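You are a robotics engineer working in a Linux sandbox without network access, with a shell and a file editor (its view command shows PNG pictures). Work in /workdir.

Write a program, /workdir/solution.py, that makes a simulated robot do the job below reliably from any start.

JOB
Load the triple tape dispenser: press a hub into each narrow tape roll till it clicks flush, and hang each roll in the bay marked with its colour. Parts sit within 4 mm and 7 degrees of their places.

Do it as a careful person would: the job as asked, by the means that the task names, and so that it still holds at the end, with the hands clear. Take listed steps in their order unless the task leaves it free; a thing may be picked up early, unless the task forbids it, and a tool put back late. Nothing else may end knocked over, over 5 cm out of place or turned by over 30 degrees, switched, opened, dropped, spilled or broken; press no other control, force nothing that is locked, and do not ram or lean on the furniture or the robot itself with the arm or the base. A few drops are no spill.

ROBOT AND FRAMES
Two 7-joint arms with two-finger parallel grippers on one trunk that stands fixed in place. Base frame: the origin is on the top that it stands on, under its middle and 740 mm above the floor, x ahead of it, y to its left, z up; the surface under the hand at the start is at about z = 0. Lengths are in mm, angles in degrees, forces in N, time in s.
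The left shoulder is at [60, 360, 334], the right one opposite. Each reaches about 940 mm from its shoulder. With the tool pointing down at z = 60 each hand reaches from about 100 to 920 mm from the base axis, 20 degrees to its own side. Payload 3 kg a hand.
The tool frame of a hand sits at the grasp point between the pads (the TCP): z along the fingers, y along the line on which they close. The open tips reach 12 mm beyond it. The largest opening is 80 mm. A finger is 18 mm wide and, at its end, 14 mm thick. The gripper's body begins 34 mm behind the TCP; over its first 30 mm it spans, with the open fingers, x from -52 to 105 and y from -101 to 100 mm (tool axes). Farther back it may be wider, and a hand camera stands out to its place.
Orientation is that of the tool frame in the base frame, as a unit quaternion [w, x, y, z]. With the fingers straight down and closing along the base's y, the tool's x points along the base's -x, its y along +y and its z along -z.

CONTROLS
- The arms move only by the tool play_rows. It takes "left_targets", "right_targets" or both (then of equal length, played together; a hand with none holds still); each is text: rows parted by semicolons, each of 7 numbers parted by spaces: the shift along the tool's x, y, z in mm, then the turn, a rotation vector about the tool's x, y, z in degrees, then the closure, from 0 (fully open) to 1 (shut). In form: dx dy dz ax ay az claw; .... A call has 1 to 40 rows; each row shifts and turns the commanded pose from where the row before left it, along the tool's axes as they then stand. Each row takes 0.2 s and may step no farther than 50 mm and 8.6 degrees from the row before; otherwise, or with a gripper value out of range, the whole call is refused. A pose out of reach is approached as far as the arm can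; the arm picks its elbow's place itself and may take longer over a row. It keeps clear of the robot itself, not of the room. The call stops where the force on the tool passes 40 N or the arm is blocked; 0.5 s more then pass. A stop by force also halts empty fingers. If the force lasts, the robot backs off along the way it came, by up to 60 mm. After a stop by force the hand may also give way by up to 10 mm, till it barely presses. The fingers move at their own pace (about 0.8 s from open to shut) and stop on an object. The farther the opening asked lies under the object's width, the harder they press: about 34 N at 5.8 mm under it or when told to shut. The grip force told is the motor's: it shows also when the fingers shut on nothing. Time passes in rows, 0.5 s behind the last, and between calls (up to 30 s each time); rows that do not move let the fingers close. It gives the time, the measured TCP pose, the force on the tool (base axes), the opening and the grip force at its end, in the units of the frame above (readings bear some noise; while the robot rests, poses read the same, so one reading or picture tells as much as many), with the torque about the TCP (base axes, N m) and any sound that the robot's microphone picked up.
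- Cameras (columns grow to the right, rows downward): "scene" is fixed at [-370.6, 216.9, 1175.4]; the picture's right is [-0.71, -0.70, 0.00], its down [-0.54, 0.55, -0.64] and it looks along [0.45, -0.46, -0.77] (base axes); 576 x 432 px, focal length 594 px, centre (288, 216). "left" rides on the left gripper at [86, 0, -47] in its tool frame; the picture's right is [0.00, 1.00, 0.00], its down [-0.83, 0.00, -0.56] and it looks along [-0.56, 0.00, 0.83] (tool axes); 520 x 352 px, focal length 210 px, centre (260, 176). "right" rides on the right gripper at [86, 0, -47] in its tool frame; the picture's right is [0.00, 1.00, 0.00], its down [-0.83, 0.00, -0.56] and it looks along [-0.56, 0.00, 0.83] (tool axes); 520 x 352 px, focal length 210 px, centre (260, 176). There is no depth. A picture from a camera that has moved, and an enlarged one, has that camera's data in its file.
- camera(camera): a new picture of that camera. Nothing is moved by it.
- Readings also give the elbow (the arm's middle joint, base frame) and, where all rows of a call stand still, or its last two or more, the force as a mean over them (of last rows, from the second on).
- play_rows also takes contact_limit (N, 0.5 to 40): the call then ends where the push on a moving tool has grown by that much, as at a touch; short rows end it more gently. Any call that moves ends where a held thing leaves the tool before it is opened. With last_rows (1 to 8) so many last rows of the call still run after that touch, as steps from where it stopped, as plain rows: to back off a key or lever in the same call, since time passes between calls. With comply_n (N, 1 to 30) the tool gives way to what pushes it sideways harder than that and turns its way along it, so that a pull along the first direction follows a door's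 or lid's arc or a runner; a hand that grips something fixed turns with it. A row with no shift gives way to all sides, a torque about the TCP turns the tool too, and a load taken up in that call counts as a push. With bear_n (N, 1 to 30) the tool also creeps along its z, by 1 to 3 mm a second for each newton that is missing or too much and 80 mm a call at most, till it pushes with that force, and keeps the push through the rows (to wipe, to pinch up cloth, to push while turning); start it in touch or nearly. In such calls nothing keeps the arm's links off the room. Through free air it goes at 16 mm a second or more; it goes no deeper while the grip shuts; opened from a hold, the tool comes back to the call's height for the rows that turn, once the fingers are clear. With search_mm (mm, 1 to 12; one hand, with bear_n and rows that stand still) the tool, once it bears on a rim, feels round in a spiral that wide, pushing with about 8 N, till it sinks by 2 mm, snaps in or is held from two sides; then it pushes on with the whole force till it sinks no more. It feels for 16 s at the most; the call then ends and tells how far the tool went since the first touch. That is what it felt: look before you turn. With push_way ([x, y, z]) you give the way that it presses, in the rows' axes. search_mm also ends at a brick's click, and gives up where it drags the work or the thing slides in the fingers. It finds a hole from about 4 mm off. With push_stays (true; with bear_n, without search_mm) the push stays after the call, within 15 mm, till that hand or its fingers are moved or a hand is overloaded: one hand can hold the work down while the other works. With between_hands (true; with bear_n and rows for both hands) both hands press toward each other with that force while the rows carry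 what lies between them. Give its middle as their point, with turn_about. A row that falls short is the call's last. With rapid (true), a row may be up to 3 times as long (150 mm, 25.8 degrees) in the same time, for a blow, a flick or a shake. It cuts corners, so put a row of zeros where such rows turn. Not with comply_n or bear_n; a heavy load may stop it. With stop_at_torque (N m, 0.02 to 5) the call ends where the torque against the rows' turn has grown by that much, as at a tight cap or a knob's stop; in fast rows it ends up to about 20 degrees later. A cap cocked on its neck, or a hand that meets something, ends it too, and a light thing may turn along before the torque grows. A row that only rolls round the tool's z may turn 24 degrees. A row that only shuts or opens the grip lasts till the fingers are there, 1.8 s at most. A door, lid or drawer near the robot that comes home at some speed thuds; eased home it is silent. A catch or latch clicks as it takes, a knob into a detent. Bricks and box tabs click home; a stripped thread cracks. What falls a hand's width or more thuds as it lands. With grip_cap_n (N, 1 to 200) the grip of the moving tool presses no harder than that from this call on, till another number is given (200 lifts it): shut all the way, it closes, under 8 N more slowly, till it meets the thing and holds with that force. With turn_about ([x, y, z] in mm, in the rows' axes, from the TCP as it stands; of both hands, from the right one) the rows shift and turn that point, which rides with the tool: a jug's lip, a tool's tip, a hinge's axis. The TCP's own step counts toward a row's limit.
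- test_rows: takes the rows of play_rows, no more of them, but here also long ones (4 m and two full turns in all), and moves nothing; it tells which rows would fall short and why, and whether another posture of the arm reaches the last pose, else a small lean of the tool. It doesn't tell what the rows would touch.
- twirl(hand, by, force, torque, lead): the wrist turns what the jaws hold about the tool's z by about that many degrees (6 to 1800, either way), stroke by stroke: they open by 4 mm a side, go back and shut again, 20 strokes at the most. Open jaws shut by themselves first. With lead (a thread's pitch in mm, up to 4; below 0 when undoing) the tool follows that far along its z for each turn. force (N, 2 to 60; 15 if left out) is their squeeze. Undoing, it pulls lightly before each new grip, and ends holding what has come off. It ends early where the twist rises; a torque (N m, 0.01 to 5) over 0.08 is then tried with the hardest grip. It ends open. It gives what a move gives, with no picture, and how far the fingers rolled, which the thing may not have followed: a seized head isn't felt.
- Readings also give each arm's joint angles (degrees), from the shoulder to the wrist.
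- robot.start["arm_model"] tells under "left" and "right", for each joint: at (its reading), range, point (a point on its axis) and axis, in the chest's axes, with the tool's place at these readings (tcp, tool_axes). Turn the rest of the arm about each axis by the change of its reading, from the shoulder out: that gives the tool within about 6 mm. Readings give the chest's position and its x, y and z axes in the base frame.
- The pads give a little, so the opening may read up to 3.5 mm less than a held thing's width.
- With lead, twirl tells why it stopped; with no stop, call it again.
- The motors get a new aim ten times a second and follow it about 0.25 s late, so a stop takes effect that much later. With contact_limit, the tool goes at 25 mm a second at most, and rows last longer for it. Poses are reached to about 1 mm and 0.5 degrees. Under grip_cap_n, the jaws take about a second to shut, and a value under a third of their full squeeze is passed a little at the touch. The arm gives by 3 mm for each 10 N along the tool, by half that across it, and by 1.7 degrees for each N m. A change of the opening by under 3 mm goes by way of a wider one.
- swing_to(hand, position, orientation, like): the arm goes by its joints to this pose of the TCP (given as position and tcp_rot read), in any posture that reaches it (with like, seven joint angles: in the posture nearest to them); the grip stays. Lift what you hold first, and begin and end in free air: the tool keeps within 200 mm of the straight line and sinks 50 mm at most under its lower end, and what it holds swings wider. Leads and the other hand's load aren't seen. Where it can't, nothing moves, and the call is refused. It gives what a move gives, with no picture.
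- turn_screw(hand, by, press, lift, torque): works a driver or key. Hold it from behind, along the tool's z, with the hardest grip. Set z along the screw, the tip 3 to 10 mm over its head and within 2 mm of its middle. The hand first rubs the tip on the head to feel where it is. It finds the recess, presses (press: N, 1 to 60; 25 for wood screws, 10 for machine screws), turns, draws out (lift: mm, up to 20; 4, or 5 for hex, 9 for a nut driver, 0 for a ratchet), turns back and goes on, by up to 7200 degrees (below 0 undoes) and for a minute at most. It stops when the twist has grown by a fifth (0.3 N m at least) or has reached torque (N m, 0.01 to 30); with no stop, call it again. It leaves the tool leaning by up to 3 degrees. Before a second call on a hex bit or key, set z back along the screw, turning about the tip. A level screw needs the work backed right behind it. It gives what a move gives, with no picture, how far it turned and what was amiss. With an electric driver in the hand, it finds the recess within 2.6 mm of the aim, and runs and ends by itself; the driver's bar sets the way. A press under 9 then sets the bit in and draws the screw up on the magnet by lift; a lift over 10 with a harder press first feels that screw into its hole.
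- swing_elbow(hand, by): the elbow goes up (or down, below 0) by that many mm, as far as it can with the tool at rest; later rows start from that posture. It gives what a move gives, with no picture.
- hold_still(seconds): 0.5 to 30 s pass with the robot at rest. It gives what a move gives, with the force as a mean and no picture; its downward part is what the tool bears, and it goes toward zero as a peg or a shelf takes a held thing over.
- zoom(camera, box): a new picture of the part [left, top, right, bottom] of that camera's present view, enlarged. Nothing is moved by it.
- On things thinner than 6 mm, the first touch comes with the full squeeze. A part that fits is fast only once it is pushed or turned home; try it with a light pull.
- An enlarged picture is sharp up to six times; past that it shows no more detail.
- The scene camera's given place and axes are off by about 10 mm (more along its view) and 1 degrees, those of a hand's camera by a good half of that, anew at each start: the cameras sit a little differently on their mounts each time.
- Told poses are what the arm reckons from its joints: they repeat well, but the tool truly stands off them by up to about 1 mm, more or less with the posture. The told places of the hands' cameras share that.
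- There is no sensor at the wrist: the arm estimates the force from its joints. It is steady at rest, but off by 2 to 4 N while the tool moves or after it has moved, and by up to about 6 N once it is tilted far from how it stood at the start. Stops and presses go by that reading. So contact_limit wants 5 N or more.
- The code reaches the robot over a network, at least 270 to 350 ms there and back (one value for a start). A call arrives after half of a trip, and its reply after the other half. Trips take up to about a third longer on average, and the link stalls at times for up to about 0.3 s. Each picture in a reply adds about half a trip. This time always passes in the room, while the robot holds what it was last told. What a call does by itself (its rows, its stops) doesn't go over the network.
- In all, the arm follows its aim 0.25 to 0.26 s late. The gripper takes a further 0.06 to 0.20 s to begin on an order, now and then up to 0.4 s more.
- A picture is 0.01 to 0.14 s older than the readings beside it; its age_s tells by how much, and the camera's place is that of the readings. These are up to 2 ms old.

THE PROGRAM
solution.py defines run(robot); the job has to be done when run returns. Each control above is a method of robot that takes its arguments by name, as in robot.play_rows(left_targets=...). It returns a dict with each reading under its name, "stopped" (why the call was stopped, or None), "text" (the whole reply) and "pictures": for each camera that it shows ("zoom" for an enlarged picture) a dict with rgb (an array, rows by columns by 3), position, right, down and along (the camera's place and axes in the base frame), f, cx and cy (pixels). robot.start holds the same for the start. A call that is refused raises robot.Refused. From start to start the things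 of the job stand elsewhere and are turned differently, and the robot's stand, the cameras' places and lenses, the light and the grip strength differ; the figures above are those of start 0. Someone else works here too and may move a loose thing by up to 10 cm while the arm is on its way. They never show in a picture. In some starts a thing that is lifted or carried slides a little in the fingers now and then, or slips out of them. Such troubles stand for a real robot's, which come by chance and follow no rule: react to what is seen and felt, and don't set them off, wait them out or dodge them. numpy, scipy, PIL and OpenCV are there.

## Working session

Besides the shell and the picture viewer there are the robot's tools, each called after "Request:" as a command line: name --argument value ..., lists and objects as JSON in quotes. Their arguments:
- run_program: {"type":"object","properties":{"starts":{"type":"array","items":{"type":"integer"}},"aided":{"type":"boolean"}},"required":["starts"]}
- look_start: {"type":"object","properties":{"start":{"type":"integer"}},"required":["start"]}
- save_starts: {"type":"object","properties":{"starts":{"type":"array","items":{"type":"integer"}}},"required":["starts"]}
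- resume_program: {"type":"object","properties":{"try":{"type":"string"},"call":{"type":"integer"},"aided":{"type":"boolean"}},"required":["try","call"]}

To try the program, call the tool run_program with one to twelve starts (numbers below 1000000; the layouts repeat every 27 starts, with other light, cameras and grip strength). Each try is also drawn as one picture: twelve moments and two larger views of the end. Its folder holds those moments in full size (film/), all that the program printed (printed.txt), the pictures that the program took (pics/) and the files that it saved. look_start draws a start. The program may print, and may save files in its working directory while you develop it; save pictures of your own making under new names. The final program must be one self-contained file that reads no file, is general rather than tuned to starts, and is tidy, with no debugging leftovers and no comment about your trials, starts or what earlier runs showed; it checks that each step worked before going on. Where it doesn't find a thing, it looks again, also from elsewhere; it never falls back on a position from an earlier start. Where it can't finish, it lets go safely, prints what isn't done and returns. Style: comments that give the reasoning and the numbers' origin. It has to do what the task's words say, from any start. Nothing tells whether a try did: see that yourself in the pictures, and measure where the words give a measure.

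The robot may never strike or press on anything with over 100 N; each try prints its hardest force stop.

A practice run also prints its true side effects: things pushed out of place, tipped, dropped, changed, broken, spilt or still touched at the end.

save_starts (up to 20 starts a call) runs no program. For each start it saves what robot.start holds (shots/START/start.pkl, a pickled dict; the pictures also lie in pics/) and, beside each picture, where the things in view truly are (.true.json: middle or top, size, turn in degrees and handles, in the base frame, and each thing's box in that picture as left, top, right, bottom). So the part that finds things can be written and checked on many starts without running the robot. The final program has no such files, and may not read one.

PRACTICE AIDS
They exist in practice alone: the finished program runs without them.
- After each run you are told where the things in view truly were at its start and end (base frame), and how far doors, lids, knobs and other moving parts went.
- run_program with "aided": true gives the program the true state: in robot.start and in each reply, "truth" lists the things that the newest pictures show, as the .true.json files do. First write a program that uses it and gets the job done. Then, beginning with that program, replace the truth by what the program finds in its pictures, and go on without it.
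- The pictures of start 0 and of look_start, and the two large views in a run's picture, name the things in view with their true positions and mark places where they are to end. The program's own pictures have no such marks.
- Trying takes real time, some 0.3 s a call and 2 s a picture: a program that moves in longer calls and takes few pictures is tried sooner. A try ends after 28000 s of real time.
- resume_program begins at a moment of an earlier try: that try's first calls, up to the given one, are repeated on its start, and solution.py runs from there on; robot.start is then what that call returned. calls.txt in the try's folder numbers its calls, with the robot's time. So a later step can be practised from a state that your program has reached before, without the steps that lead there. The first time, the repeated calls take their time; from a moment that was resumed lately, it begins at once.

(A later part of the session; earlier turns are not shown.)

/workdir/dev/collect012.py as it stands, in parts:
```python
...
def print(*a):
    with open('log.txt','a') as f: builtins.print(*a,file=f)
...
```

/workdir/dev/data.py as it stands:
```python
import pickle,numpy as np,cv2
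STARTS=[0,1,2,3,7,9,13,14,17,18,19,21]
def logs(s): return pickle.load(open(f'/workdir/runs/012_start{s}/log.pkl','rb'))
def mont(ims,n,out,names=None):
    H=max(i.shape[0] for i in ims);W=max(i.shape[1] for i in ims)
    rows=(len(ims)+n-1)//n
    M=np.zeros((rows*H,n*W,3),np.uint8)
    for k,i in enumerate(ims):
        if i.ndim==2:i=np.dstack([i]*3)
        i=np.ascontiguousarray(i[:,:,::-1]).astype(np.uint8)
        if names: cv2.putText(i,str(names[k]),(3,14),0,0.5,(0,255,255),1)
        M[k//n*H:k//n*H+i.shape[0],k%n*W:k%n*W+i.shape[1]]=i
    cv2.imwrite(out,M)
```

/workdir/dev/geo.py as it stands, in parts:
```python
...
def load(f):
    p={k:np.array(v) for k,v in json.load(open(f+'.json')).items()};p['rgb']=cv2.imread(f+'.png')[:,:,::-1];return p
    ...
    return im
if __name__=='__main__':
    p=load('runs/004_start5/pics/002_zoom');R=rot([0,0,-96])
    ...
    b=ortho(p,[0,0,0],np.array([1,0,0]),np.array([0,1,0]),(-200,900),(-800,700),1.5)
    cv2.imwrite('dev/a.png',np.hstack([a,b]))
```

View /workdir/dev/m0.png

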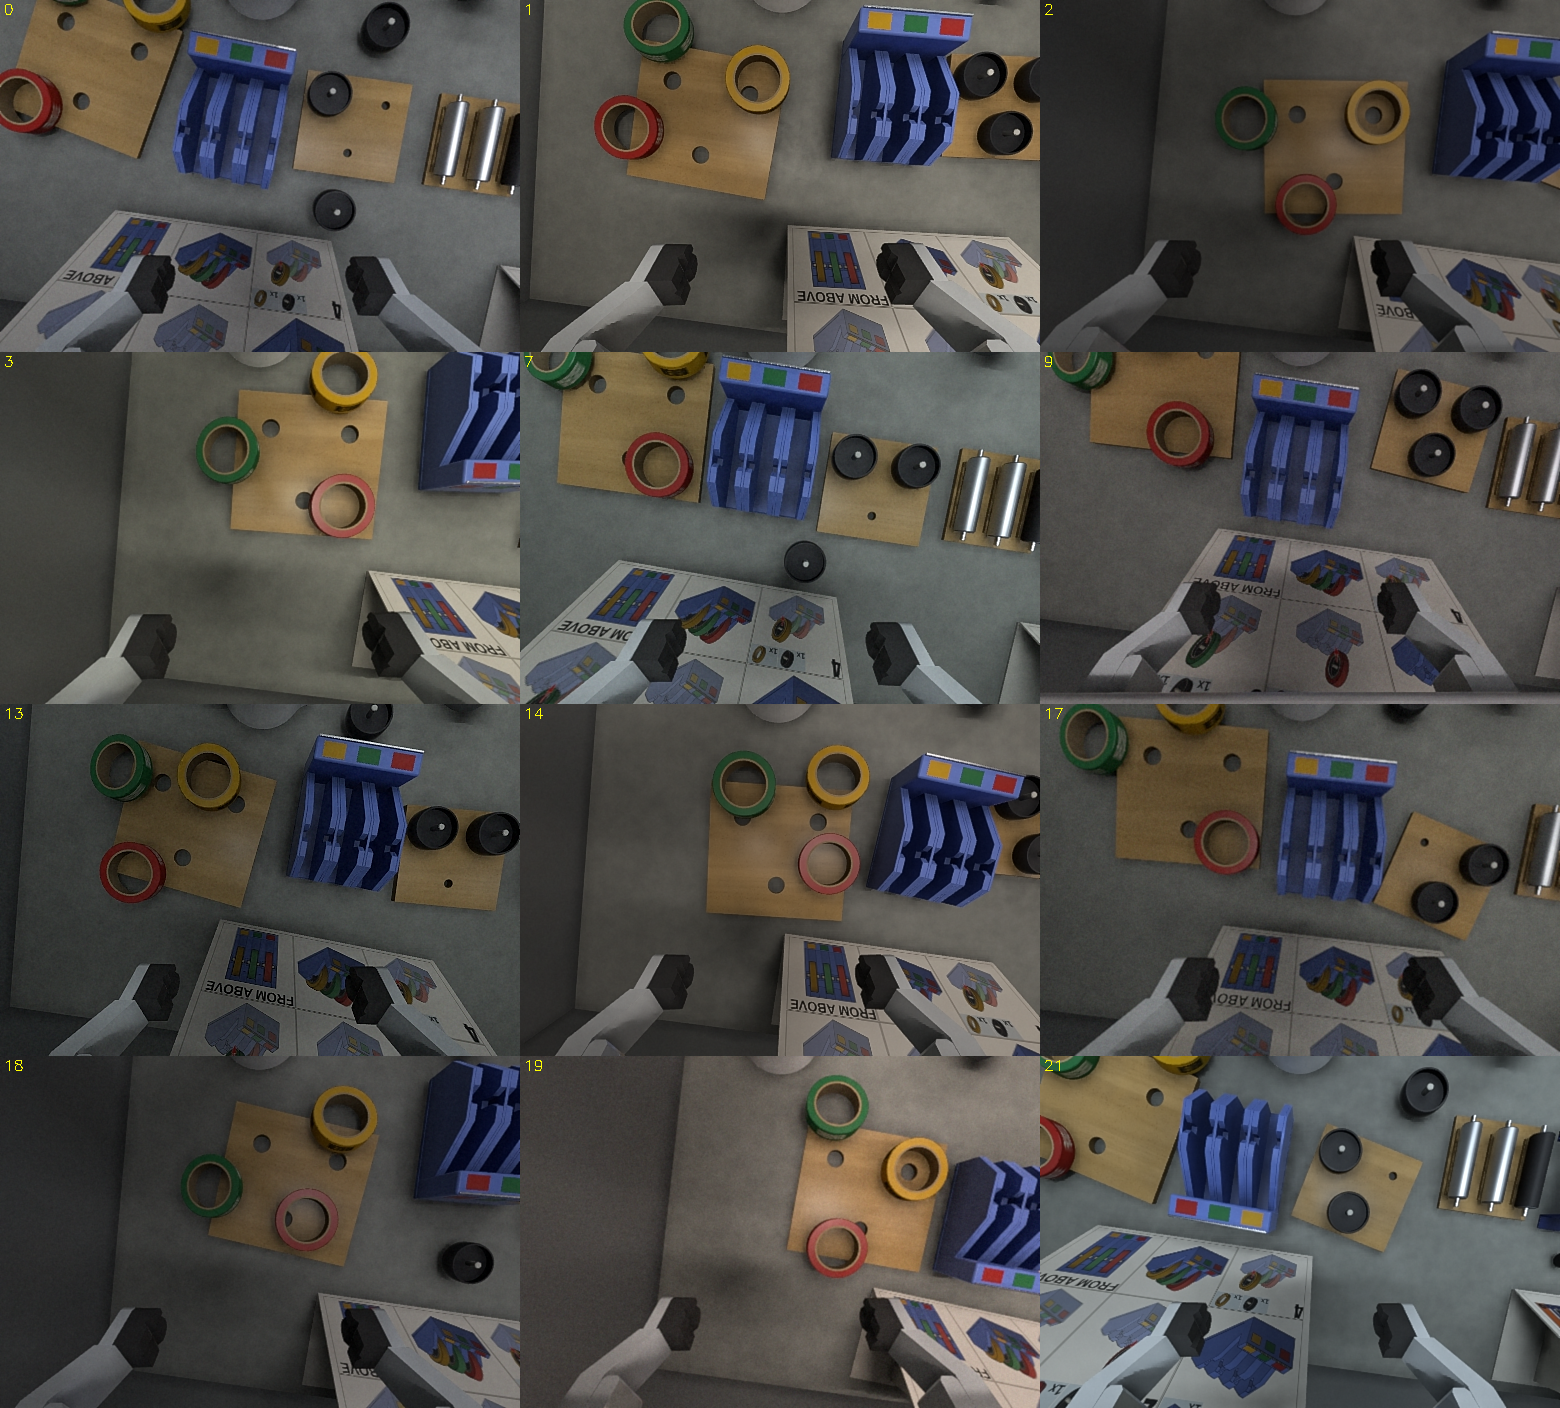

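View /workdir/dev/m1.png

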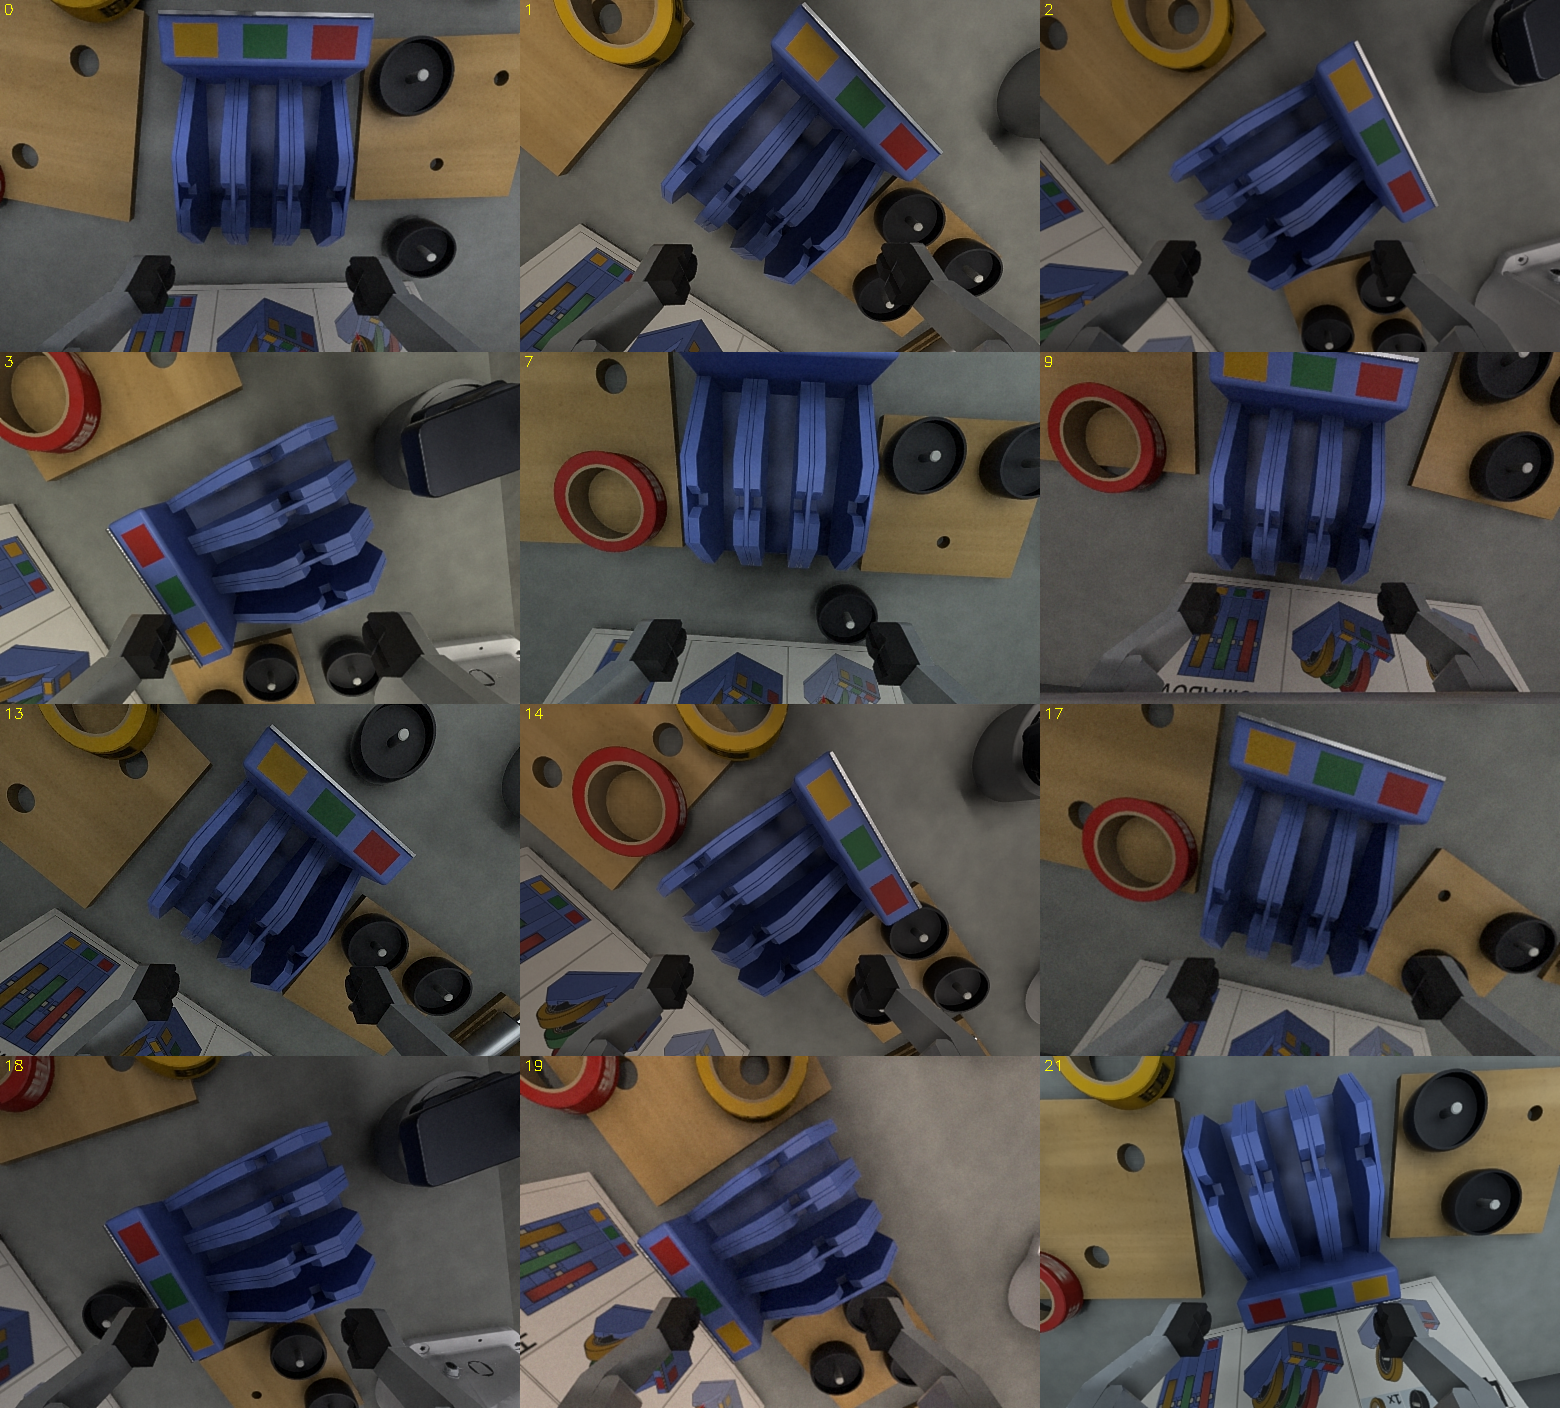

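```bash
cd /workdir && cat > dev/t.py <<'E'
import sys;sys.path.insert(0,'dev')
from data import *
np.set_printoptions(precision=2,suppress=True,linewidth=200)
L=logs(0)
for e in L:
    p=e['pic'];P,R=e['pose'];Pc,Rc=e['cmd']
    print(e['tag'][:12],R.T@(p['position']-P),np.round(R.T@p['along'],4).tolist(),P-Pc,p['age_s'],p['position'],np.linalg.norm(p['along']))
print(p['along'].tolist(),p['right'].tolist())
for t in L[1]['truth']:print(t)
E
python dev/t.py; cat runs/012_start0/pics/013_right.json
```

```text
s [ 85.41   0.58 -48.16] [-0.562, -0.0008, 0.8271] [-0.07  0.26 -0.2 ] 0.018 [297.6 -75.6 404.4] 1.0000076849704707
s [ 85.93   0.7  -47.19] [-0.5622, -0.0015, 0.8269] [ 0.5  -0.09  0.6 ] 0.03 [ 386.  -313.7  404.2] 0.9999430433779717
s [ 86.18   0.57 -47.54] [-0.5624, -0.0002, 0.8269] [0.4 0.2 0.5] 0.037 [ 304.9 -602.7  404.9] 1.0000094499553493
c [ 85.31  -1.58 -47.38] [-0.5618, 0.0072, 0.8272] [ 0.06 -0.27  0.6 ] 0.029 [ 493.6 -526.5  308.1] 0.9999322477048133
c [ 85.16   0.74 -47.6 ] [-0.5618, 0.0003, 0.8273] [ 0.29 -0.39 -0.4 ] 0.04 [ 298.2 -604.4  247.2] 1.000022054756794
c [ 86.79  -0.69 -47.55] [-0.564, 0.0, 0.8258] [-0.04 -0.2   0.2 ] 0.035 [ 393.1 -346.5  247.5] 1.0000009649995345
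c [ 86.06   1.   -47.41] [-0.563, -0.0013, 0.8265] [-0.32 -0.4   0.4 ] 0.034 [ 294.8 -367.8  264.3] 1.0000540485393776
narrow red t [ 87.08   0.23 -47.66] [-0.5629, -0.0016, 0.8265] [ 0.3 -0.4 -0.4] 0.049 [ 289.9 -673.   221.1] 0.9999886099351332
narrow green [ 86.61  -0.09 -47.63] [-0.5642, -0.0003, 0.8257] [ 0.24  0.19 -0.7 ] 0.045 [ 102.8 -659.1  234.4] 1.0000564684056596
narrow yello [ 86.36  -0.01 -47.66] [-0.5631, -0.0016, 0.8263] [ 0.46  0.82 -0.01] 0.041 [ 138.7 -547.4  236.3] 0.9999664944386887
tape hub[253 [ 85.35   0.36 -47.65] [-0.5603, -0.0003, 0.8282] [-0.37  0.22  1.1 ] 0.041 [ 224.4 -235.1  238.4] 0.9999463835626388
tape hub[454 [ 85.83   0.99 -46.33] [-0.5623, -0.0009, 0.8269] [-0.1  0.6  0.7] 0.047 [ 375.9 -206.   218.2] 0.9999666844450369
tape hub[129 [ 85.43   0.22 -47.65] [-0.562, 0.0025, 0.8271] [-0.05 -0.08 -0.21] 0.045 [ 134.1 -120.5  236.7] 0.9999686445084166
[0.017, 0.071, -0.9973] [-0.9554, 0.2953, 0.0048]
{'name': 'triple tape dispenser', 'centre': [322.0, -369.0, 46.0], 'size': [156.0, 210.0, 92.0], 'yaw': -93.0, 'tilt': 0, 'foot_top_z': [0.0, 92.0]}
{'name': 'narrow red tape roll', 'centre': [341.0, -743.0, 24.0], 'size': [108.0, 108.0, 24.0], 'yaw': -157.0, 'tilt': 0, 'foot_top_z': [12.0, 36.0]}
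{'name': 'narrow green tape roll', 'centre': [108.0, -695.0, 21.0], 'size': [108.0, 108.0, 24.0], 'yaw': 140.0, 'tilt': 10, 'foot_top_z': [-3.0, 46.0]}
{'name': 'narrow yellow tape roll', 'centre': [132.0, -533.0, 20.0], 'size': [108.0, 108.0, 24.0], 'yaw': 171.0, 'tilt': 8, 'foot_top_z': [-1.0, 40.0]}
{'name': 'tape hub', 'centre': [454.0, -171.0, 21.0], 'size': [75.0, 75.0, 42.0], 'yaw': -79.0, 'tilt': 0, 'foot_top_z': [0.0, 42.0]}
{'name': 'tape hub', 'centre': [129.0, -137.0, 21.0], 'size': [75.0, 75.0, 42.0], 'yaw': 93.0, 'tilt': 0, 'foot_top_z': [0.0, 42.0]}
{'name': 'tape hub', 'centre': [253.0, -214.0, 24.0], 'size': [75.0, 75.0, 42.0], 'yaw': 90.0, 'tilt': 0, 'foot_top_z': [3.0, 45.0]}
{'name': 'tape loading leaflet', 'centre': [614.0, -370.0, 133.0], 'size': [420.0, 193.0, 265.0], 'yaw': -90.0, 'tilt': 0, 'foot_top_z': [0.0, 265.0]}
{'name': 'hub board', 'centre': [300.0, -160.0, 6.0], 'size': [190.0, 180.0, 12.0], 'yaw': -90.0, 'tilt': 0, 'foot_top_z': [0.0, 12.0]}
{"position": [386.0, -313.7, 404.2], "right": [-0.1383, 0.9904, 0.0001], "down": [0.9873, 0.1379, 0.0779], "along": [0.0772, 0.0108, -0.9969], "f": 210.5, "cx": 260.0, "cy": 176.0, "age_s": 0.03}
```

```bash
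cd /workdir && cat > dev/t.py <<'E'
import sys;sys.path.insert(0,'dev')
from data import *
np.set_printoptions(precision=2,suppress=True,linewidth=200)
def norm(rgb):
    im=cv2.GaussianBlur(rgb.astype(np.float32),(0,0),0.7)
    mx=im.max(2);mn=im.min(2);m=(mx-mn<0.22*mx)&(mx>35)&(mx<230)
    g=np.median(im[m]/im[m].mean(1,keepdims=True),0);v=np.median(im[m].mean(1))
    return im/g,g,v
ims=[]
H=np.zeros((100,360))
for s in STARTS:
    L=logs(s);out=[]
    for e in L:
        im,g,v=norm(e['pic']['rgb']);out.append(int(v))
        hsv=cv2.cvtColor(im/255,cv2.COLOR_RGB2HSV)
        m=hsv[...,2]>0.15
        H+=np.histogram2d(hsv[...,1][m],(hsv[...,0][m]+30)%360,[100,360],[[0,1],[0,360]])[0]
    print(s,g,out)
I=np.log1p(H);I=cv2.resize((I/I.max()*255).astype(np.uint8),None,fx=4,fy=6,interpolation=0);I=cv2.applyColorMap(I,cv2.COLORMAP_JET)
for h in range(-30,330,10):cv2.putText(I,str(h),((h+30)*4,595),0,0.35,(255,255,255));cv2.line(I,((h+30)*4,570),((h+30)*4,600),(255,255,255))
for k in range(10):cv2.putText(I,str(k/10),(1400,k*60+4),0,0.4,(255,255,255))
cv2.imwrite('dev/a.png',I)
E
python dev/t.py
```

```text
0 [0.99 1.01 1.01] [87, 90, 81, 80, 80, 84, 84, 74, 72, 88, 87, 87, 86]
1 [1.04 1.02 0.94] [98, 86, 83, 85, 86, 84, 92, 65, 71, 78, 84, 95, 81]
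2 [1.03 1.   0.96] [68, 50, 71, 55, 69, 65, 73, 46, 52, 61, 64, 76, 69]
3 [1.04 1.03 0.93] [97, 76, 108, 91, 91, 84, 94, 69, 80, 86, 93, 85, 107]
7 [0.96 1.03 1.01] [84, 95, 84, 77, 80, 76, 84, 72, 75, 72, 88, 95, 81]
9 [1.02 1.   0.97] [79, 79, 73, 77, 62, 75, 79, 65, 68, 71, 91, 77, 80]
13 [0.98 1.02 1.  ] [65, 62, 52, 63, 66, 68, 71, 60, 49, 59, 57, 75, 79]
14 [1.04 1.01 0.95] [82, 69, 83, 79, 80, 77, 85, 71, 92, 76, 84, 89, 74]
17 [1.01 1.01 0.97] [88, 74, 64, 74, 69, 74, 84, 61, 71, 62, 64, 82, 74]
18 [1.01 1.   0.99] [72, 50, 72, 61, 65, 66, 67, 48, 60, 66, 71, 80, 75]
19 [1.07 0.99 0.93] [89, 76, 95, 88, 102, 94, 109, 89, 72, 105, 88, 99, 86]
21 [0.94 1.02 1.03] [100, 102, 96, 104, 97, 85, 96, 70, 87, 97, 95, 100, 95]
```

View /workdir/dev/a.png

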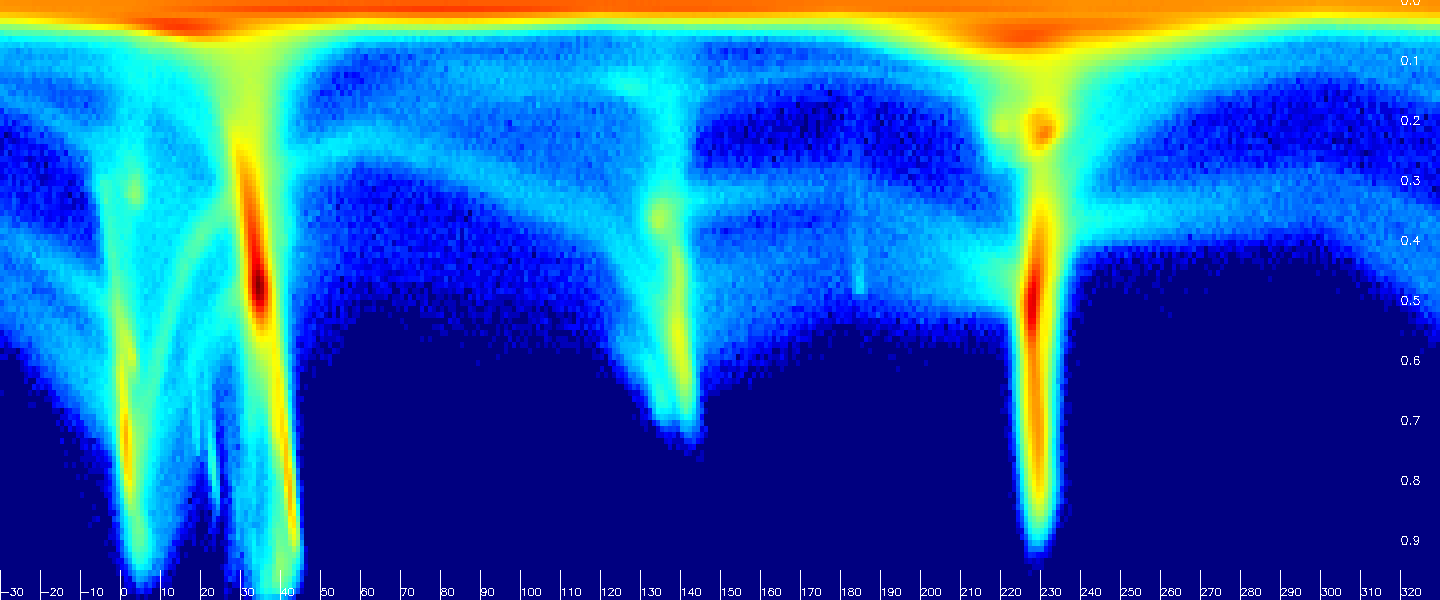

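```bash
cd /workdir && cat > dev/p0.py <<'E'
import numpy as np, cv2
from scipy.spatial.transform import Rotation as Ro
from scipy.optimize import least_squares
np.set_printoptions(precision=2,suppress=True,linewidth=200)
def rot(v): return Ro.from_rotvec(np.radians(np.asarray(v,float))).as_matrix()
def unit(v): v=np.asarray(v,float); return v/np.linalg.norm(v,axis=-1,keepdims=True)
class View:
    def __init__(s,p,mount=None):
        im=p['rgb'].astype(np.float32);sm=cv2.GaussianBlur(im,(0,0),0.7)
        mx=sm.max(2);mn=sm.min(2);m=(mx-mn<0.22*mx)&(mx>35)&(mx<230)
        g=np.median(sm[m]/sm[m].mean(1,keepdims=True),0);s.grey=np.median(sm[m].mean(1))
        s.rgb=(sm/g).astype(np.float32);s.raw=p['rgb']
        hsv=cv2.cvtColor(s.rgb,cv2.COLOR_RGB2HSV);s.h=(hsv[...,0]+60)%360-60;s.s=hsv[...,1];s.v=hsv[...,2]
        s.p0=np.array(p['position']);s.A0=np.c_[p['right'],p['down'],p['along']];s.f=p['f'];s.c=np.array([p['cx'],p['cy']])-0.5
        s.set(np.zeros(6) if mount is None else mount)
    def set(s,m):
        s.p=s.p0+s.A0@m[:3];s.A=s.A0@rot(m[3:6])
    def proj(s,X):
        d=(np.asarray(X)-s.p)@s.A;return s.c+s.f*d[...,:2]/np.maximum(d[...,2:],1)
    def back(s,uv,z):
        uv=np.asarray(uv,float);d=np.concatenate([(uv-s.c)/s.f,np.ones(uv.shape[:-1]+(1,))],-1)@s.A.T
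        return s.p+d*((z-s.p[2])/d[...,2:])
    def at(s,im,uv):
        uv=uv.astype(np.float32);return cv2.remap(im,uv[...,0],uv[...,1],cv2.INTER_CUBIC,borderMode=cv2.BORDER_REPLICATE)
    def inside(s,uv,m=3): return (uv[...,0]>m)&(uv[...,1]>m)&(uv[...,0]<519-m)&(uv[...,1]<351-m)
    def mask(s,c):
        lo,hi,sat={'red':(-15,14,.28),'green':(115,160,.22),'yellow':(36.5,52,.5),'blue':(215,245,.3),'wood':(24,39,.2),'amber':(25,52,.35)}[c]
        return (s.h>lo)&(s.h<hi)&(s.s>sat)&(s.v>18)
def edges(v,X,N,W,reach):
    """X points, N outward dirs (3D, in-surface), W rgb weights: falls outward"""
    uv=v.proj(X);T=unit(v.proj(X+N*0.1)-uv);n=np.c_[T[:,1],-T[:,0]]
    t=np.arange(-reach-1,reach+1.01,0.5)
    pr=(v.at(v.rgb,uv[:,None]+n[:,None]*t[:,None])*W[:,None]).sum(2)
    g=pr[:,:-2]-pr[:,2:];k=np.argmax(g[:,1:-1],1)+1;i=np.arange(len(k))
    a,b,c=g[i,k-1],g[i,k],g[i,k+1];off=t[k+1]+0.25*(a-c)/np.minimum(a-2*b+c,-1e-6)
    ok=(b>=a)&(b>=c)&v.inside(uv)
    return uv+n*np.where(ok,off,0)[:,None],n,np.where(ok,b,0)
E
cat > dev/t.py <<'E'
import sys;sys.path.insert(0,'dev')
from data import *
from p0 import *
import itertools
ZM=88
def blobs(v,c):
    n,lab,st,ce=cv2.connectedComponentsWithStats(v.mask(c).astype(np.uint8));bl=v.mask('blue');out=[]
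    for i in range(1,n):
        if not 25<st[i,4]<6000:continue
        m=(lab==i).astype(np.uint8);ring=(cv2.dilate(m,np.ones((7,7)))-cv2.dilate(m,np.ones((3,3))))>0
        ys,xs=np.nonzero(m)
        if bl[ring].mean()<0.5 or not v.inside(np.c_[xs,ys],2).all():continue
        X=v.back(np.c_[xs,ys],ZM)[:,:2].astype(np.float32);(x,y),(a,b),_=cv2.minAreaRect(X)
        out.append((np.array([x,y]),max(a,b),min(a,b)))
    return out
def marks(v):
    B=[[b for b in blobs(v,c) if 22<b[1]<36 and 15<b[2]<28] for c in('red','green','amber')]
    for r,g,y in itertools.product(*B):
        if abs(np.linalg.norm(r[0]-y[0])-97)<10 and np.linalg.norm((r[0]+y[0])/2-g[0])<3:return r,g,y
def fitrect(v,c,yaw,W,z=ZM):
    x=np.array([*c,yaw,15,11])
    t=np.linspace(-.7,.7,10);o=np.ones(10)
    U=np.r_[np.c_[o,t],np.c_[-t,o],np.c_[-o,-t],np.c_[t,-o]];T=np.repeat([[0,1,0],[-1,0,0],[0,-1,0],[1,0,0]],10,0)
    def mod(x):
        R=rot([0,0,x[2]]);return np.c_[U*x[3:5],0*U[:,0]]@R.T+[x[0],x[1],z],T@R.T
    for reach in(2.5,1.5):
        e,n,w=edges(v,*mod(x),np.tile(W,(40,1)),reach);ok=w>5
        r=least_squares(lambda x:((v.proj(mod(x)[0])-e)*n).sum(1)[ok],x,loss='soft_l1',f_scale=.3);x=r.x
    return x,r.fun.std(),ok.mean()
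def fitcirc(v,c,z,r,W,reaches):
    a=np.linspace(0,2*np.pi,32,endpoint=False);U=np.c_[np.cos(a),np.sin(a),0*a];T=np.c_[-np.sin(a),np.cos(a),0*a]
    x=np.array([*c,r]);mod=lambda x:(U*x[2]+[x[0],x[1],z],T)
    for reach in reaches:
        e,n,w=edges(v,*mod(x),np.tile(W,(32,1)),reach);ok=w>4
        if ok.sum()<20:return x,9,0
        res=least_squares(lambda x:((v.proj(mod(x)[0])-e)*n).sum(1)[ok],x,loss='soft_l1',f_scale=.3);x=res.x
    return x,res.fun.std(),ok.mean()
if __name__=='__main__':
  OB={}
  for s in STARTS:
    L=logs(s);ob=[];hubs=[]
    for e in L:
        for t in e['truth']:
            if t['name']=='tape hub' and t['centre'] not in hubs:hubs.append(t['centre'])
            if 'disp' in t['name']:D=t
    for k,e in enumerate(L):
        v=View(e['pic']);m=marks(v)
        if m:
            d=m[2][0]-m[0][0];yaw=np.degrees(np.arctan2(d[1],d[0]))
            for j,W in enumerate([(1,0,-1),(0,1,-1),(1,0,-1)]):
                x,sd,fr=fitrect(v,m[j][0],yaw,W)
                if s==0:print(s,k,j,x,round(sd,2),fr)
                if sd<.3 and fr>.8:ob.append((k,j,v.proj([x[0],x[1],ZM]),x))
        for j,hb in enumerate(hubs):
            X=np.array(hb)+[0,0,21];uv=v.proj(X)
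            if not v.inside(uv,15):continue
            g=np.mgrid[-16:16.1:1,-16:16.1:1].transpose(1,2,0);G=np.dstack([g,0*g[...,0]])+X
            o=cv2.GaussianBlur(v.at(v.rgb,v.proj(G)).min(2),(0,0),2.5);c=G.reshape(-1,3)[o.argmax()]
            x,sd,fr=fitcirc(v,c[:2],X[2],5,(.33,.33,.33),(2,1.5))
            if s==0:print('  pin',k,j,x,x[:2]-X[:2],round(sd,2),fr)
            if sd<.3 and fr>.8 and abs(x[2]-5)<.8:ob.append((k,3+j,v.proj([x[0],x[1],X[2]]),x))
    OB[s]=(ob,hubs,D);print(s,len(ob),sorted({o[0] for o in ob if o[1]<3}))
  pickle.dump(OB,open('dev/ob.pkl','wb'))
E
python dev/t.py; cp dev/t.py dev/t_marks.py
```

```text
  pin 0 0 [ 453. -166.    5.] [-1.  5.] 9 0
  pin 0 1 [ 129. -130.    5.] [0. 7.] 9 0
  pin 0 2 [ 253. -207.    5.] [0. 7.] 9 0
  pin 1 0 [ 459. -167.    5.] [5. 4.] 9 0
  pin 1 1 [ 133. -132.    5.] [4. 5.] 9 0
  pin 1 2 [ 257. -209.    5.] [4. 5.] 9 0
  pin 3 0 [ 449. -171.    5.] [-5.  0.] 9 0
  pin 3 1 [ 119. -131.    5.] [-10.   6.] 9 0
  pin 3 2 [ 246. -210.    5.] [-7.  4.] 9 0
  pin 4 0 [ 456. -155.    5.] [ 2. 16.] 9 0
  pin 4 1 [ 122. -121.    5.] [-7. 16.] 9 0
  pin 4 2 [ 251. -198.    5.] [-2. 16.] 9 0
  pin 6 0 [ 460. -166.    5.] [6. 5.] 9 0
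  pin 6 2 [ 256. -210.    5.] [3. 4.] 9 0
  pin 10 0 [ 458. -168.    5.] [4. 3.] 9 0
  pin 10 1 [ 129. -132.    5.] [0. 5.] 9 0
  pin 10 2 [ 255. -210.    5.] [2. 4.] 9 0
  pin 11 0 [ 456. -168.    5.] [2. 3.] 9 0
  pin 12 1 [ 128. -133.    5.] [-1.  4.] 9 0
  pin 12 2 [ 251. -210.    5.] [-2.  4.] 9 0
0 0 []
1 0 []
2 0 []
3 0 []
7 0 []
9 0 []
13 0 []
14 0 []
17 0 []
18 0 []
19 0 []
21 0 []
numpy/_core/_methods.py:222: RuntimeWarning: Degrees of freedom <= 0 for slice
  ret = _var(a, axis=axis, dtype=dtype, out=out, ddof=ddof,
numpy/_core/_methods.py:180: RuntimeWarning: invalid value encountered in divide
  arrmean = um.true_divide(arrmean, div, out=arrmean,
numpy/_core/_methods.py:214: RuntimeWarning: invalid value encountered in scalar divide
  ret = ret.dtype.type(ret / rcount)
```

```bash
cd /workdir && sed -i 's/n=np.c_\[T\[:,1\],-T\[:,0\]\]/n=np.c_[-T[:,1],T[:,0]]/' dev/p0.py && python dev/t_marks.py
```

```text
  pin 0 0 [ 453.23 -165.62    5.17] [-0.77  5.38] 0.06 1.0
  pin 0 1 [ 128.85 -130.12    4.9 ] [-0.15  6.88] 0.09 1.0
  pin 0 2 [ 253.26 -207.36    4.82] [0.26 6.64] 0.11 1.0
  pin 1 0 [ 458.55 -166.79    5.09] [4.55 4.21] 0.13 1.0
  pin 1 1 [ 133.23 -131.85    5.13] [4.23 5.15] 0.08 1.0
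  pin 1 2 [ 257.05 -209.37    4.69] [4.05 4.63] 0.1 1.0
  pin 3 0 [ 448.99 -170.78    5.28] [-5.01  0.22] 0.15 1.0
  pin 3 1 [ 118.76 -130.92    6.14] [-10.24   6.08] 0.15 1.0
  pin 3 2 [ 246.11 -210.24    5.39] [-6.89  3.76] 0.15 1.0
  pin 4 0 [ 456.92 -154.26    5.74] [ 2.92 16.74] 0.18 1.0
  pin 4 1 [ 121.57 -115.53    5.9 ] [-7.43 21.47] 0.19 1.0
  pin 4 2 [ 250.86 -197.81    5.55] [-2.14 16.19] 0.18 1.0
  pin 6 0 [ 459.93 -165.96    5.42] [5.93 5.04] 0.1 1.0
  pin 6 2 [ 256.29 -210.54    5.13] [3.29 3.46] 0.13 1.0
  pin 10 0 [ 457.56 -167.8     5.12] [3.56 3.2 ] 0.2 1.0
  pin 10 1 [ 129.61 -132.52    5.15] [0.61 4.48] 0.11 1.0
  pin 10 2 [ 254.76 -210.5     4.98] [1.76 3.5 ] 0.13 1.0
  pin 11 0 [ 455.82 -167.97    4.99] [1.82 3.03] 0.23 1.0
  pin 12 1 [ 127.97 -132.85    4.62] [-1.03  4.15] 0.23 1.0
  pin 12 2 [ 251.25 -209.66    5.1 ] [-1.75  4.34] 0.12 1.0
0 18 []
1 26 [0, 1, 6]
2 26 [0, 3, 4, 6]
3 15 []
7 21 [1]
9 20 [1, 4]
13 28 [0, 1, 6, 10]
14 31 [0, 1, 3, 4, 6]
17 13 []
18 30 [0, 4, 5, 6]
19 26 [0, 4, 5, 6]
21 27 [2, 4, 6]
```

```bash
cd /workdir && cat > dev/t.py <<'E'
import sys;sys.path.insert(0,'dev')
from t_marks import *
for s in (0,3,17,14):
  for k in (1,6):
    v=View(logs(s)[k]['pic']);print(s,k,[[(b[0],round(b[1]),round(b[2])) for b in blobs(v,c)] for c in('red','green','amber')])
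E
python dev/t.py
```

```text
0 1 [[(array([ 545.32, -467.32]), 26, 10)], [(array([ 237.59, -361.12]), 28, 18), (array([ 556.49, -495.69]), 51, 9)], [(array([ 235.16, -411.5 ]), 30, 20), (array([ 555.93, -519.12]), 54, 9)]]
0 6 [[(array([ 470.17, -449.33]), 10, 9), (array([ 523.4, -324.2]), 14, 9)], [(array([ 236.69, -362.45]), 31, 20), (array([ 512.55, -342.66]), 14, 7), (array([ 531.35, -345.91]), 11, 8)], [(array([ 234.68, -413.77]), 32, 21), (array([ 502.58, -360.51]), 15, 8), (array([ 520.25, -364.25]), 11, 9)]]
3 1 [[(array([280.9 ,   8.08]), 31, 19), (array([506.68,   4.29]), 59, 8)], [(array([507.17, -20.43]), 55, 7)], [(array([507.5 , -45.17]), 54, 8)]]
3 6 [[(array([294.32,  -7.87]), 33, 22), (array([404.02,  -6.03]), 11, 10)], [(array([404.24, -24.85]), 11, 10), (array([288.12,  45.93]), 32, 21)], [(array([404.46, -43.6 ]), 12, 11), (array([282.2 ,  99.89]), 33, 23)]]
17 1 [[(array([ 555.96, -342.2 ]), 47, 11)], [(array([ 239.17, -274.77]), 28, 18), (array([ 556.73, -366.56]), 46, 9)], [(array([ 241.07, -326.79]), 30, 20), (array([ 557.39, -391.16]), 48, 10)]]
17 6 [[], [(array([ 239.12, -275.18]), 32, 21)], [(array([ 240.96, -328.95]), 33, 23), (array([ 497.75, -234.05]), 16, 7)]]
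14 1 [[(array([224.66,  -4.77]), 28, 19), (array([ 553.27, -191.18]), 48, 10)], [(array([221.46, -54.43]), 28, 18), (array([ 553.86, -214.31]), 45, 10)], [(array([ 218.46, -104.25]), 30, 20), (array([ 553.06, -237.82]), 46, 10)]]
14 6 [[(array([226.05,  -1.22]), 30, 20), (array([ 459.24, -161.38]), 10, 9)], [(array([222.94, -51.12]), 30, 20), (array([ 459.36, -179.33]), 11, 9)], [(array([ 219.9 , -101.37]), 31, 21), (array([ 459.52, -197.37]), 12, 10)]]
```

```bash
cd /workdir && sed -i 's/np.ones((7,7)))-cv2.dilate(m,np.ones((3,3)))/np.ones((9,9)))-cv2.dilate(m,np.ones((5,5)))/; s/bl\[ring\].mean()<0.5/bl[ring].mean()<0.35/; s/-97)<10/-101)<14/; s/ZM=88/ZM=90/' dev/t_marks.py && python dev/t_marks.py | grep -v pin && cat > dev/t_ba.py <<'E'
import sys;sys.path.insert(0,'dev')
from data import *
from p0 import *
OB=pickle.load(open('dev/ob.pkl','rb'))
CA=np.array([[0,-0.8269,-0.5623],[1,0,0],[0,-0.5623,0.8269]]);CP=np.array([86,0,-47.])
CAL={}
for mode in('tcp','cmd','cam'):
  allr=[];E=[];M=[]
  for s in STARTS:
    L=logs(s);ob,hubs,D=OB[s];V=[View(e['pic']) for e in L]
    for v,e in zip(V,L):
        if mode!='cam':
            P,R=e['pose' if mode=='tcp' else 'cmd'];v.p0=P+R@CP;v.A0=R@CA;v.set(np.zeros(6))
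    ob=[o for o in ob if unit(V[o[0]].p-V[o[0]].back(o[2],45))[2]>0.6]
    X0=np.array([np.median([V[o[0]].back(o[2],90 if j<3 else hubs[j-3][2]+21) for o in ob if o[1]==j],0) for j in range(6)])
    def res(x):
        X=X0+np.c_[x[8:].reshape(6,2),[x[6]]*3+[0]*3];out=[]
        for v in V:v.set(x[:6]);v.f=210.5*(1+x[7]/100)
        for k,j,uv,_ in ob:
            v=V[k];out.append((v.proj(X[j])-uv)/(0.25+0.5*210/((X[j]-v.p)@v.A[:,2])))
        return np.r_[np.ravel(out),x[:3]/5,x[3:6]/0.6,x[7]/FS]
    FS=float(sys.argv[1])
    r=least_squares(res,np.zeros(20),loss='soft_l1');x=r.x;X=X0+np.c_[x[8:].reshape(6,2),[x[6]]*3+[0]*3]
    e=(X[3:]-hubs)[:,:2];E.append(e);allr.append(r.fun[:-7]);Rd=rot([0,0,D['yaw']]);m=(X[:3]-D['centre'])@Rd;M.append(m)
    if mode=='cam':print(s,x[:8],'rms %.2f'%r.fun[:-7].std(),e.ravel(),m[1,:2],np.linalg.norm(X[0]-X[2]).round(2));CAL[s]=(x[:6],X)
  print(mode,np.concatenate(allr).std(),np.concatenate(E).mean(0),np.concatenate(E).std(0),np.mean(M,0).ravel(),np.std(M,0)[1])
pickle.dump(CAL,open('dev/cal.pkl','wb'))
E
python dev/t_ba.py 2; python dev/t_ba.py 0.001
```

```text
0 1 0 [ 240.95 -310.57  -92.79   15.82   10.76] 0.08 1.0
0 1 1 [ 238.56 -360.76  -92.6    15.71   10.65] 0.1 1.0
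0 1 2 [ 236.06 -410.8   -92.72   15.83   10.74] 0.08 1.0
0 4 0 [ 234.76 -296.01  -92.5    16.83   11.43] 0.06 1.0
0 4 1 [ 232.45 -349.52  -92.21   16.79   11.4 ] 0.11 1.0
0 4 2 [ 230.2  -402.72  -92.66   16.85   11.49] 0.13 1.0
0 6 0 [ 240.09 -311.44  -92.78   16.32   11.17] 0.08 1.0
0 6 1 [ 237.63 -362.42  -92.84   16.16   11.11] 0.1 1.0
0 6 2 [ 235.2  -413.19  -92.79   16.14   11.06] 0.13 1.0
0 27 [1, 4, 6]
1 26 [0, 1, 6]
2 26 [0, 3, 4, 6]
3 27 [0, 4, 5, 6]
7 24 [1, 4]
9 20 [1, 4]
13 28 [0, 1, 6, 10]
14 31 [0, 1, 3, 4, 6]
17 19 [1, 6]
18 30 [0, 4, 5, 6]
19 26 [0, 4, 5, 6]
21 33 [1, 2, 3, 4, 6]
tcp 0.3342965437190032 [-0.03 -0.17] [0.54 0.62] [-50.03 -86.58  46.17   0.1  -86.59  46.17  50.21 -86.59  46.17] [0.6  1.93 2.76]
cmd 0.7183814171314238 [-0.26 -0.67] [1.16 1.17] [-50.65 -86.95  44.86  -0.37 -86.92  44.86  49.95 -87.01  44.86] [1.28 2.41 4.94]
0 [ 0.68 -1.54 -0.18  0.53 -0.48 -0.3   3.74  0.2 ] rms 0.17 [-1.08  0.43 -0.79  0.62 -0.44  0.76] [ -0.89 -86.32] 99.69
1 [-2.48  4.4   4.84 -0.15 -0.31  0.33  3.3   0.29] rms 0.14 [ 1.23 -0.64  1.04 -0.39  0.57 -1.09] [  0.96 -84.73] 100.13
2 [ 5.79  3.59  0.38 -0.19  0.43 -0.07  2.88  0.15] rms 0.15 [-0.36 -1.34 -0.09 -1.03 -0.55 -0.8 ] [  1.19 -86.15] 99.92
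3 [-2.89 -0.65  8.12  0.16 -0.37  0.62  3.45  0.15] rms 0.18 [1.56 0.01 1.76 0.05 1.65 0.48] [ -0.58 -87.32] 99.86
7 [ 0.73 -4.18  4.24  0.42 -0.29 -0.29 -5.13  0.6 ] rms 0.22 [ 1.7  -1.54  0.3  -2.3   1.24 -1.51] [  2.01 -90.53] 102.71
9 [ 0.49  5.16 -8.12 -0.41  0.22 -0.12  2.01  0.2 ] rms 0.16 [-1.74 -0.75 -1.74 -0.91 -1.77 -1.05] [  0.73 -88.24] 100.23
13 [-1.21 -4.27 -3.29  0.67 -0.5  -0.59  3.43  0.13] rms 0.16 [ 0.3   0.8   0.33  0.23  1.04 -0.12] [ -0.13 -85.52] 100.09
14 [ 1.92 -2.95 -4.43 -0.4   0.35 -0.21  2.73  0.19] rms 0.21 [ 1.23 -1.19  0.82 -0.63  0.9  -1.21] [  0.31 -84.97] 100.06
17 [-4.18  2.19  7.2   0.27  0.44 -0.16  3.42  0.18] rms 0.13 [-1.28 -0.46 -1.73 -0.14 -0.74 -0.5 ] [  0.43 -86.9 ] 99.94
18 [ 4.01  0.46  2.38 -0.18 -0.73  0.14  3.53  0.25] rms 0.17 [ 1.12  0.07  1.07 -0.    1.54  0.09] [ -0.94 -87.05] 99.98
19 [-0.54  1.99 -5.7   0.19  0.15 -0.19  2.74 -0.28] rms 0.23 [-0.45  0.64 -1.14  0.46 -0.86  0.17] [  0.38 -84.51] 100.11
21 [ 3.26 -1.09 -3.97 -0.61 -0.07 -0.2   3.07 -0.06] rms 0.16 [1.11 0.5  1.02 0.28 1.01 0.69] [  0.97 -87.3 ] 99.98
cam 0.17687895801057837 [ 0.22 -0.31] [1.12 0.77] [-49.74 -86.63  46.43   0.37 -86.63  46.43  50.48 -86.68  46.43] [0.85 1.62 2.33]
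tcp 0.3497276542303786 [-0.01 -0.13] [0.56 0.59] [-50.02 -86.56  46.22   0.09 -86.57  46.22  50.2  -86.56  46.22] [0.59 1.97 2.89]
cmd 0.742133809441594 [-0.2  -0.55] [1.24 1.07] [-50.6  -86.35  45.78  -0.45 -86.32  45.78  49.74 -86.42  45.78] [1.24 1.99 4.33]
0 [ 0.65 -1.57  0.21  0.5  -0.49 -0.3   3.83  0.  ] rms 0.18 [-0.87  0.46 -0.71  0.66 -0.35  0.76] [ -0.86 -86.19] 99.62
1 [-2.13  4.3   5.54 -0.17 -0.33  0.3   3.31  0.  ] rms 0.14 [ 0.96 -0.53  0.81 -0.23  0.33 -1.  ] [  0.89 -84.82] 100.04
2 [ 5.89  3.59  0.71 -0.18  0.41 -0.07  2.81  0.  ] rms 0.15 [-0.37 -1.37 -0.14 -1.02 -0.56 -0.8 ] [  1.15 -86.21] 99.94
3 [-2.81 -0.58  8.35  0.18 -0.39  0.62  3.47  0.  ] rms 0.18 [1.54 0.01 1.79 0.06 1.63 0.49] [ -0.57 -87.32] 99.86
7 [ 0.92 -4.41  5.64  0.35 -0.31 -0.3   6.43  0.  ] rms 0.26 [ 1.66 -1.37  0.47 -2.14  1.27 -1.35] [  0.54 -83.42] 98.97
9 [ 0.54  5.12 -7.75 -0.43  0.2  -0.13  2.12  0.  ] rms 0.17 [-1.71 -0.68 -1.68 -0.87 -1.74 -1.01] [  0.76 -88.16] 100.25
13 [-1.14 -4.35 -2.99  0.65 -0.51 -0.6   3.34  0.  ] rms 0.17 [ 0.26  0.86  0.34  0.23  1.   -0.06] [ -0.15 -85.56] 100.09
14 [ 2.03 -2.95 -3.93 -0.4   0.34 -0.21  2.75  0.  ] rms 0.22 [ 1.2  -1.15  0.78 -0.6   0.87 -1.17] [  0.3  -84.96] 100.03
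17 [-4.03  2.21  7.64  0.27  0.42 -0.16  3.61  0.  ] rms 0.13 [-1.26 -0.35 -1.73 -0.01 -0.83 -0.44] [  0.35 -86.77] 99.79
18 [ 4.13  0.46  2.98 -0.17 -0.76  0.14  3.46  0.  ] rms 0.16 [ 1.12  0.07  1.11 -0.03  1.51  0.12] [ -0.95 -87.03] 99.97
19 [-0.51  1.89 -6.3   0.16  0.14 -0.2   2.76 -0.  ] rms 0.23 [-0.44  0.64 -1.15  0.47 -0.88  0.13] [  0.38 -84.52] 100.12
21 [ 3.25 -1.07 -4.06 -0.6  -0.07 -0.2   3.04 -0.  ] rms 0.16 [1.11 0.49 1.01 0.27 1.   0.68] [  0.97 -87.29] 99.98
cam 0.18423770386177665 [ 0.2  -0.27] [1.1  0.74] [-49.71 -86.03  47.41   0.23 -86.02  47.41  50.18 -86.07  47.41] [0.68 1.33 1.02]
```

```bash
cd /workdir && cat > dev/t.py <<'E'
import sys;sys.path.insert(0,'dev')
from data import *
from p0 import *
CAL=pickle.load(open('dev/cal.pkl','rb'));OB=pickle.load(open('dev/ob.pkl','rb'))
CA=np.array([[0,-0.8269,-0.5623],[1,0,0],[0,-0.5623,0.8269]]);CP=np.array([86,0,-47.])
for s in STARTS:
    L=logs(s);a=[];b=[];c=[];d=[];A=[];y=[]
    for e in L:
        p=e['pic'];P,R=e['pose'];Pc,Rc=e['cmd'];Rcam=np.c_[p['right'],p['down'],p['along']]@CA.T
        a.append(p['position']-Rcam@CP-P);b.append(P-Pc);c.append(np.degrees(Ro.from_matrix(Rcam@R.T).as_rotvec()))
        A.append(np.c_[np.eye(3),Rcam]);y.append(p['position']-P)
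    x=np.linalg.lstsq(np.vstack(A),np.hstack(y),rcond=None)[0]
    print(s,'cam-tcp',np.mean(a,0),np.std(a,0),'tcp-cmd',np.mean(b,0),np.std(b,0),'rot',np.mean(c,0),np.std(c,0),'err',(CAL[s][1][3:]-OB[s][1]).mean(0)[:2],x[3:])
E
python dev/t.py
```

```text
0 cam-tcp [-0.08  0.69  0.45] [0.32 0.35 0.39] tcp-cmd [0.1  0.03 0.17] [0.28 0.37 0.51] rot [-0.06  0.02  0.01] [0.04 0.05 0.17] err [-0.65  0.63] [ 85.99  -0.08 -48.1 ]
1 cam-tcp [ 1.22 -0.57  0.72] [0.23 0.3  0.19] tcp-cmd [ 0.09  0.08 -0.06] [0.38 0.42 0.5 ] rot [-0.06  0.03  0.01] [0.04 0.05 0.11] err [ 0.7  -0.59] [ 85.8    0.06 -47.63]
2 cam-tcp [-0.55 -0.76  0.73] [0.23 0.27 0.32] tcp-cmd [-0.04 -0.24 -0.07] [0.41 0.32 0.38] rot [ 0.01  0.04 -0.02] [0.07 0.05 0.07] err [-0.36 -1.06] [ 85.79   0.04 -47.5 ]
3 cam-tcp [1.2  0.45 0.76] [0.18 0.25 0.29] tcp-cmd [ 0.   -0.   -0.03] [0.59 0.26 0.4 ] rot [-0.04 -0.   -0.08] [0.08 0.06 0.1 ] err [1.65 0.19] [ 85.84  -0.08 -47.19]
7 cam-tcp [ 1.15 -0.44  0.65] [0.27 0.23 0.25] tcp-cmd [0.1  0.07 0.2 ] [0.47 0.24 0.43] rot [ 0.01 -0.07  0.01] [0.07 0.04 0.16] err [ 1.13 -1.62] [ 85.78   0.02 -47.26]
9 cam-tcp [-1.02 -0.19  0.84] [0.14 0.41 0.2 ] tcp-cmd [-0.14  0.09 -0.02] [0.31 0.41 0.32] rot [-0.06  0.02  0.04] [0.08 0.06 0.07] err [-1.71 -0.86] [ 85.78   0.05 -47.61]
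13 cam-tcp [0.6  0.53 0.61] [0.2  0.29 0.31] tcp-cmd [0.03 0.14 0.04] [0.54 0.51 0.59] rot [-0.13 -0.05 -0.01] [0.08 0.06 0.08] err [0.53 0.34] [ 85.71   0.04 -47.05]
14 cam-tcp [ 1.01 -0.79  0.78] [0.3  0.19 0.22] tcp-cmd [-0.    0.06  0.05] [0.32 0.19 0.33] rot [0.07 0.02 0.02] [0.08 0.1  0.05] err [ 0.95 -0.97] [ 85.79  -0.07 -47.46]
17 cam-tcp [ 0.32 -0.71  0.6 ] [0.22 0.28 0.34] tcp-cmd [ 0.06 -0.06 -0.06] [0.43 0.55 0.39] rot [0.07 0.01 0.06] [0.04 0.05 0.08] err [-1.27 -0.27] [ 85.85   0.07 -47.41]
18 cam-tcp [1.1  0.15 0.68] [0.27 0.21 0.21] tcp-cmd [0.23 0.06 0.07] [0.41 0.69 0.28] rot [-0.02 -0.03 -0.03] [0.06 0.06 0.1 ] err [1.25 0.05] [ 86.    -0.07 -47.51]
19 cam-tcp [-0.86  0.59  0.74] [0.23 0.24 0.12] tcp-cmd [-0.02  0.16 -0.  ] [0.61 0.37 0.39] rot [-0.   -0.04  0.02] [0.12 0.06 0.1 ] err [-0.82  0.41] [ 85.84  -0.09 -47.7 ]
21 cam-tcp [0.7  1.01 0.8 ] [0.2  0.34 0.35] tcp-cmd [-0.2  -0.08  0.08] [0.41 0.46 0.85] rot [-0.12 -0.02 -0.01] [0.06 0.07 0.1 ] err [1.04 0.48] [ 85.68   0.02 -47.23]
```

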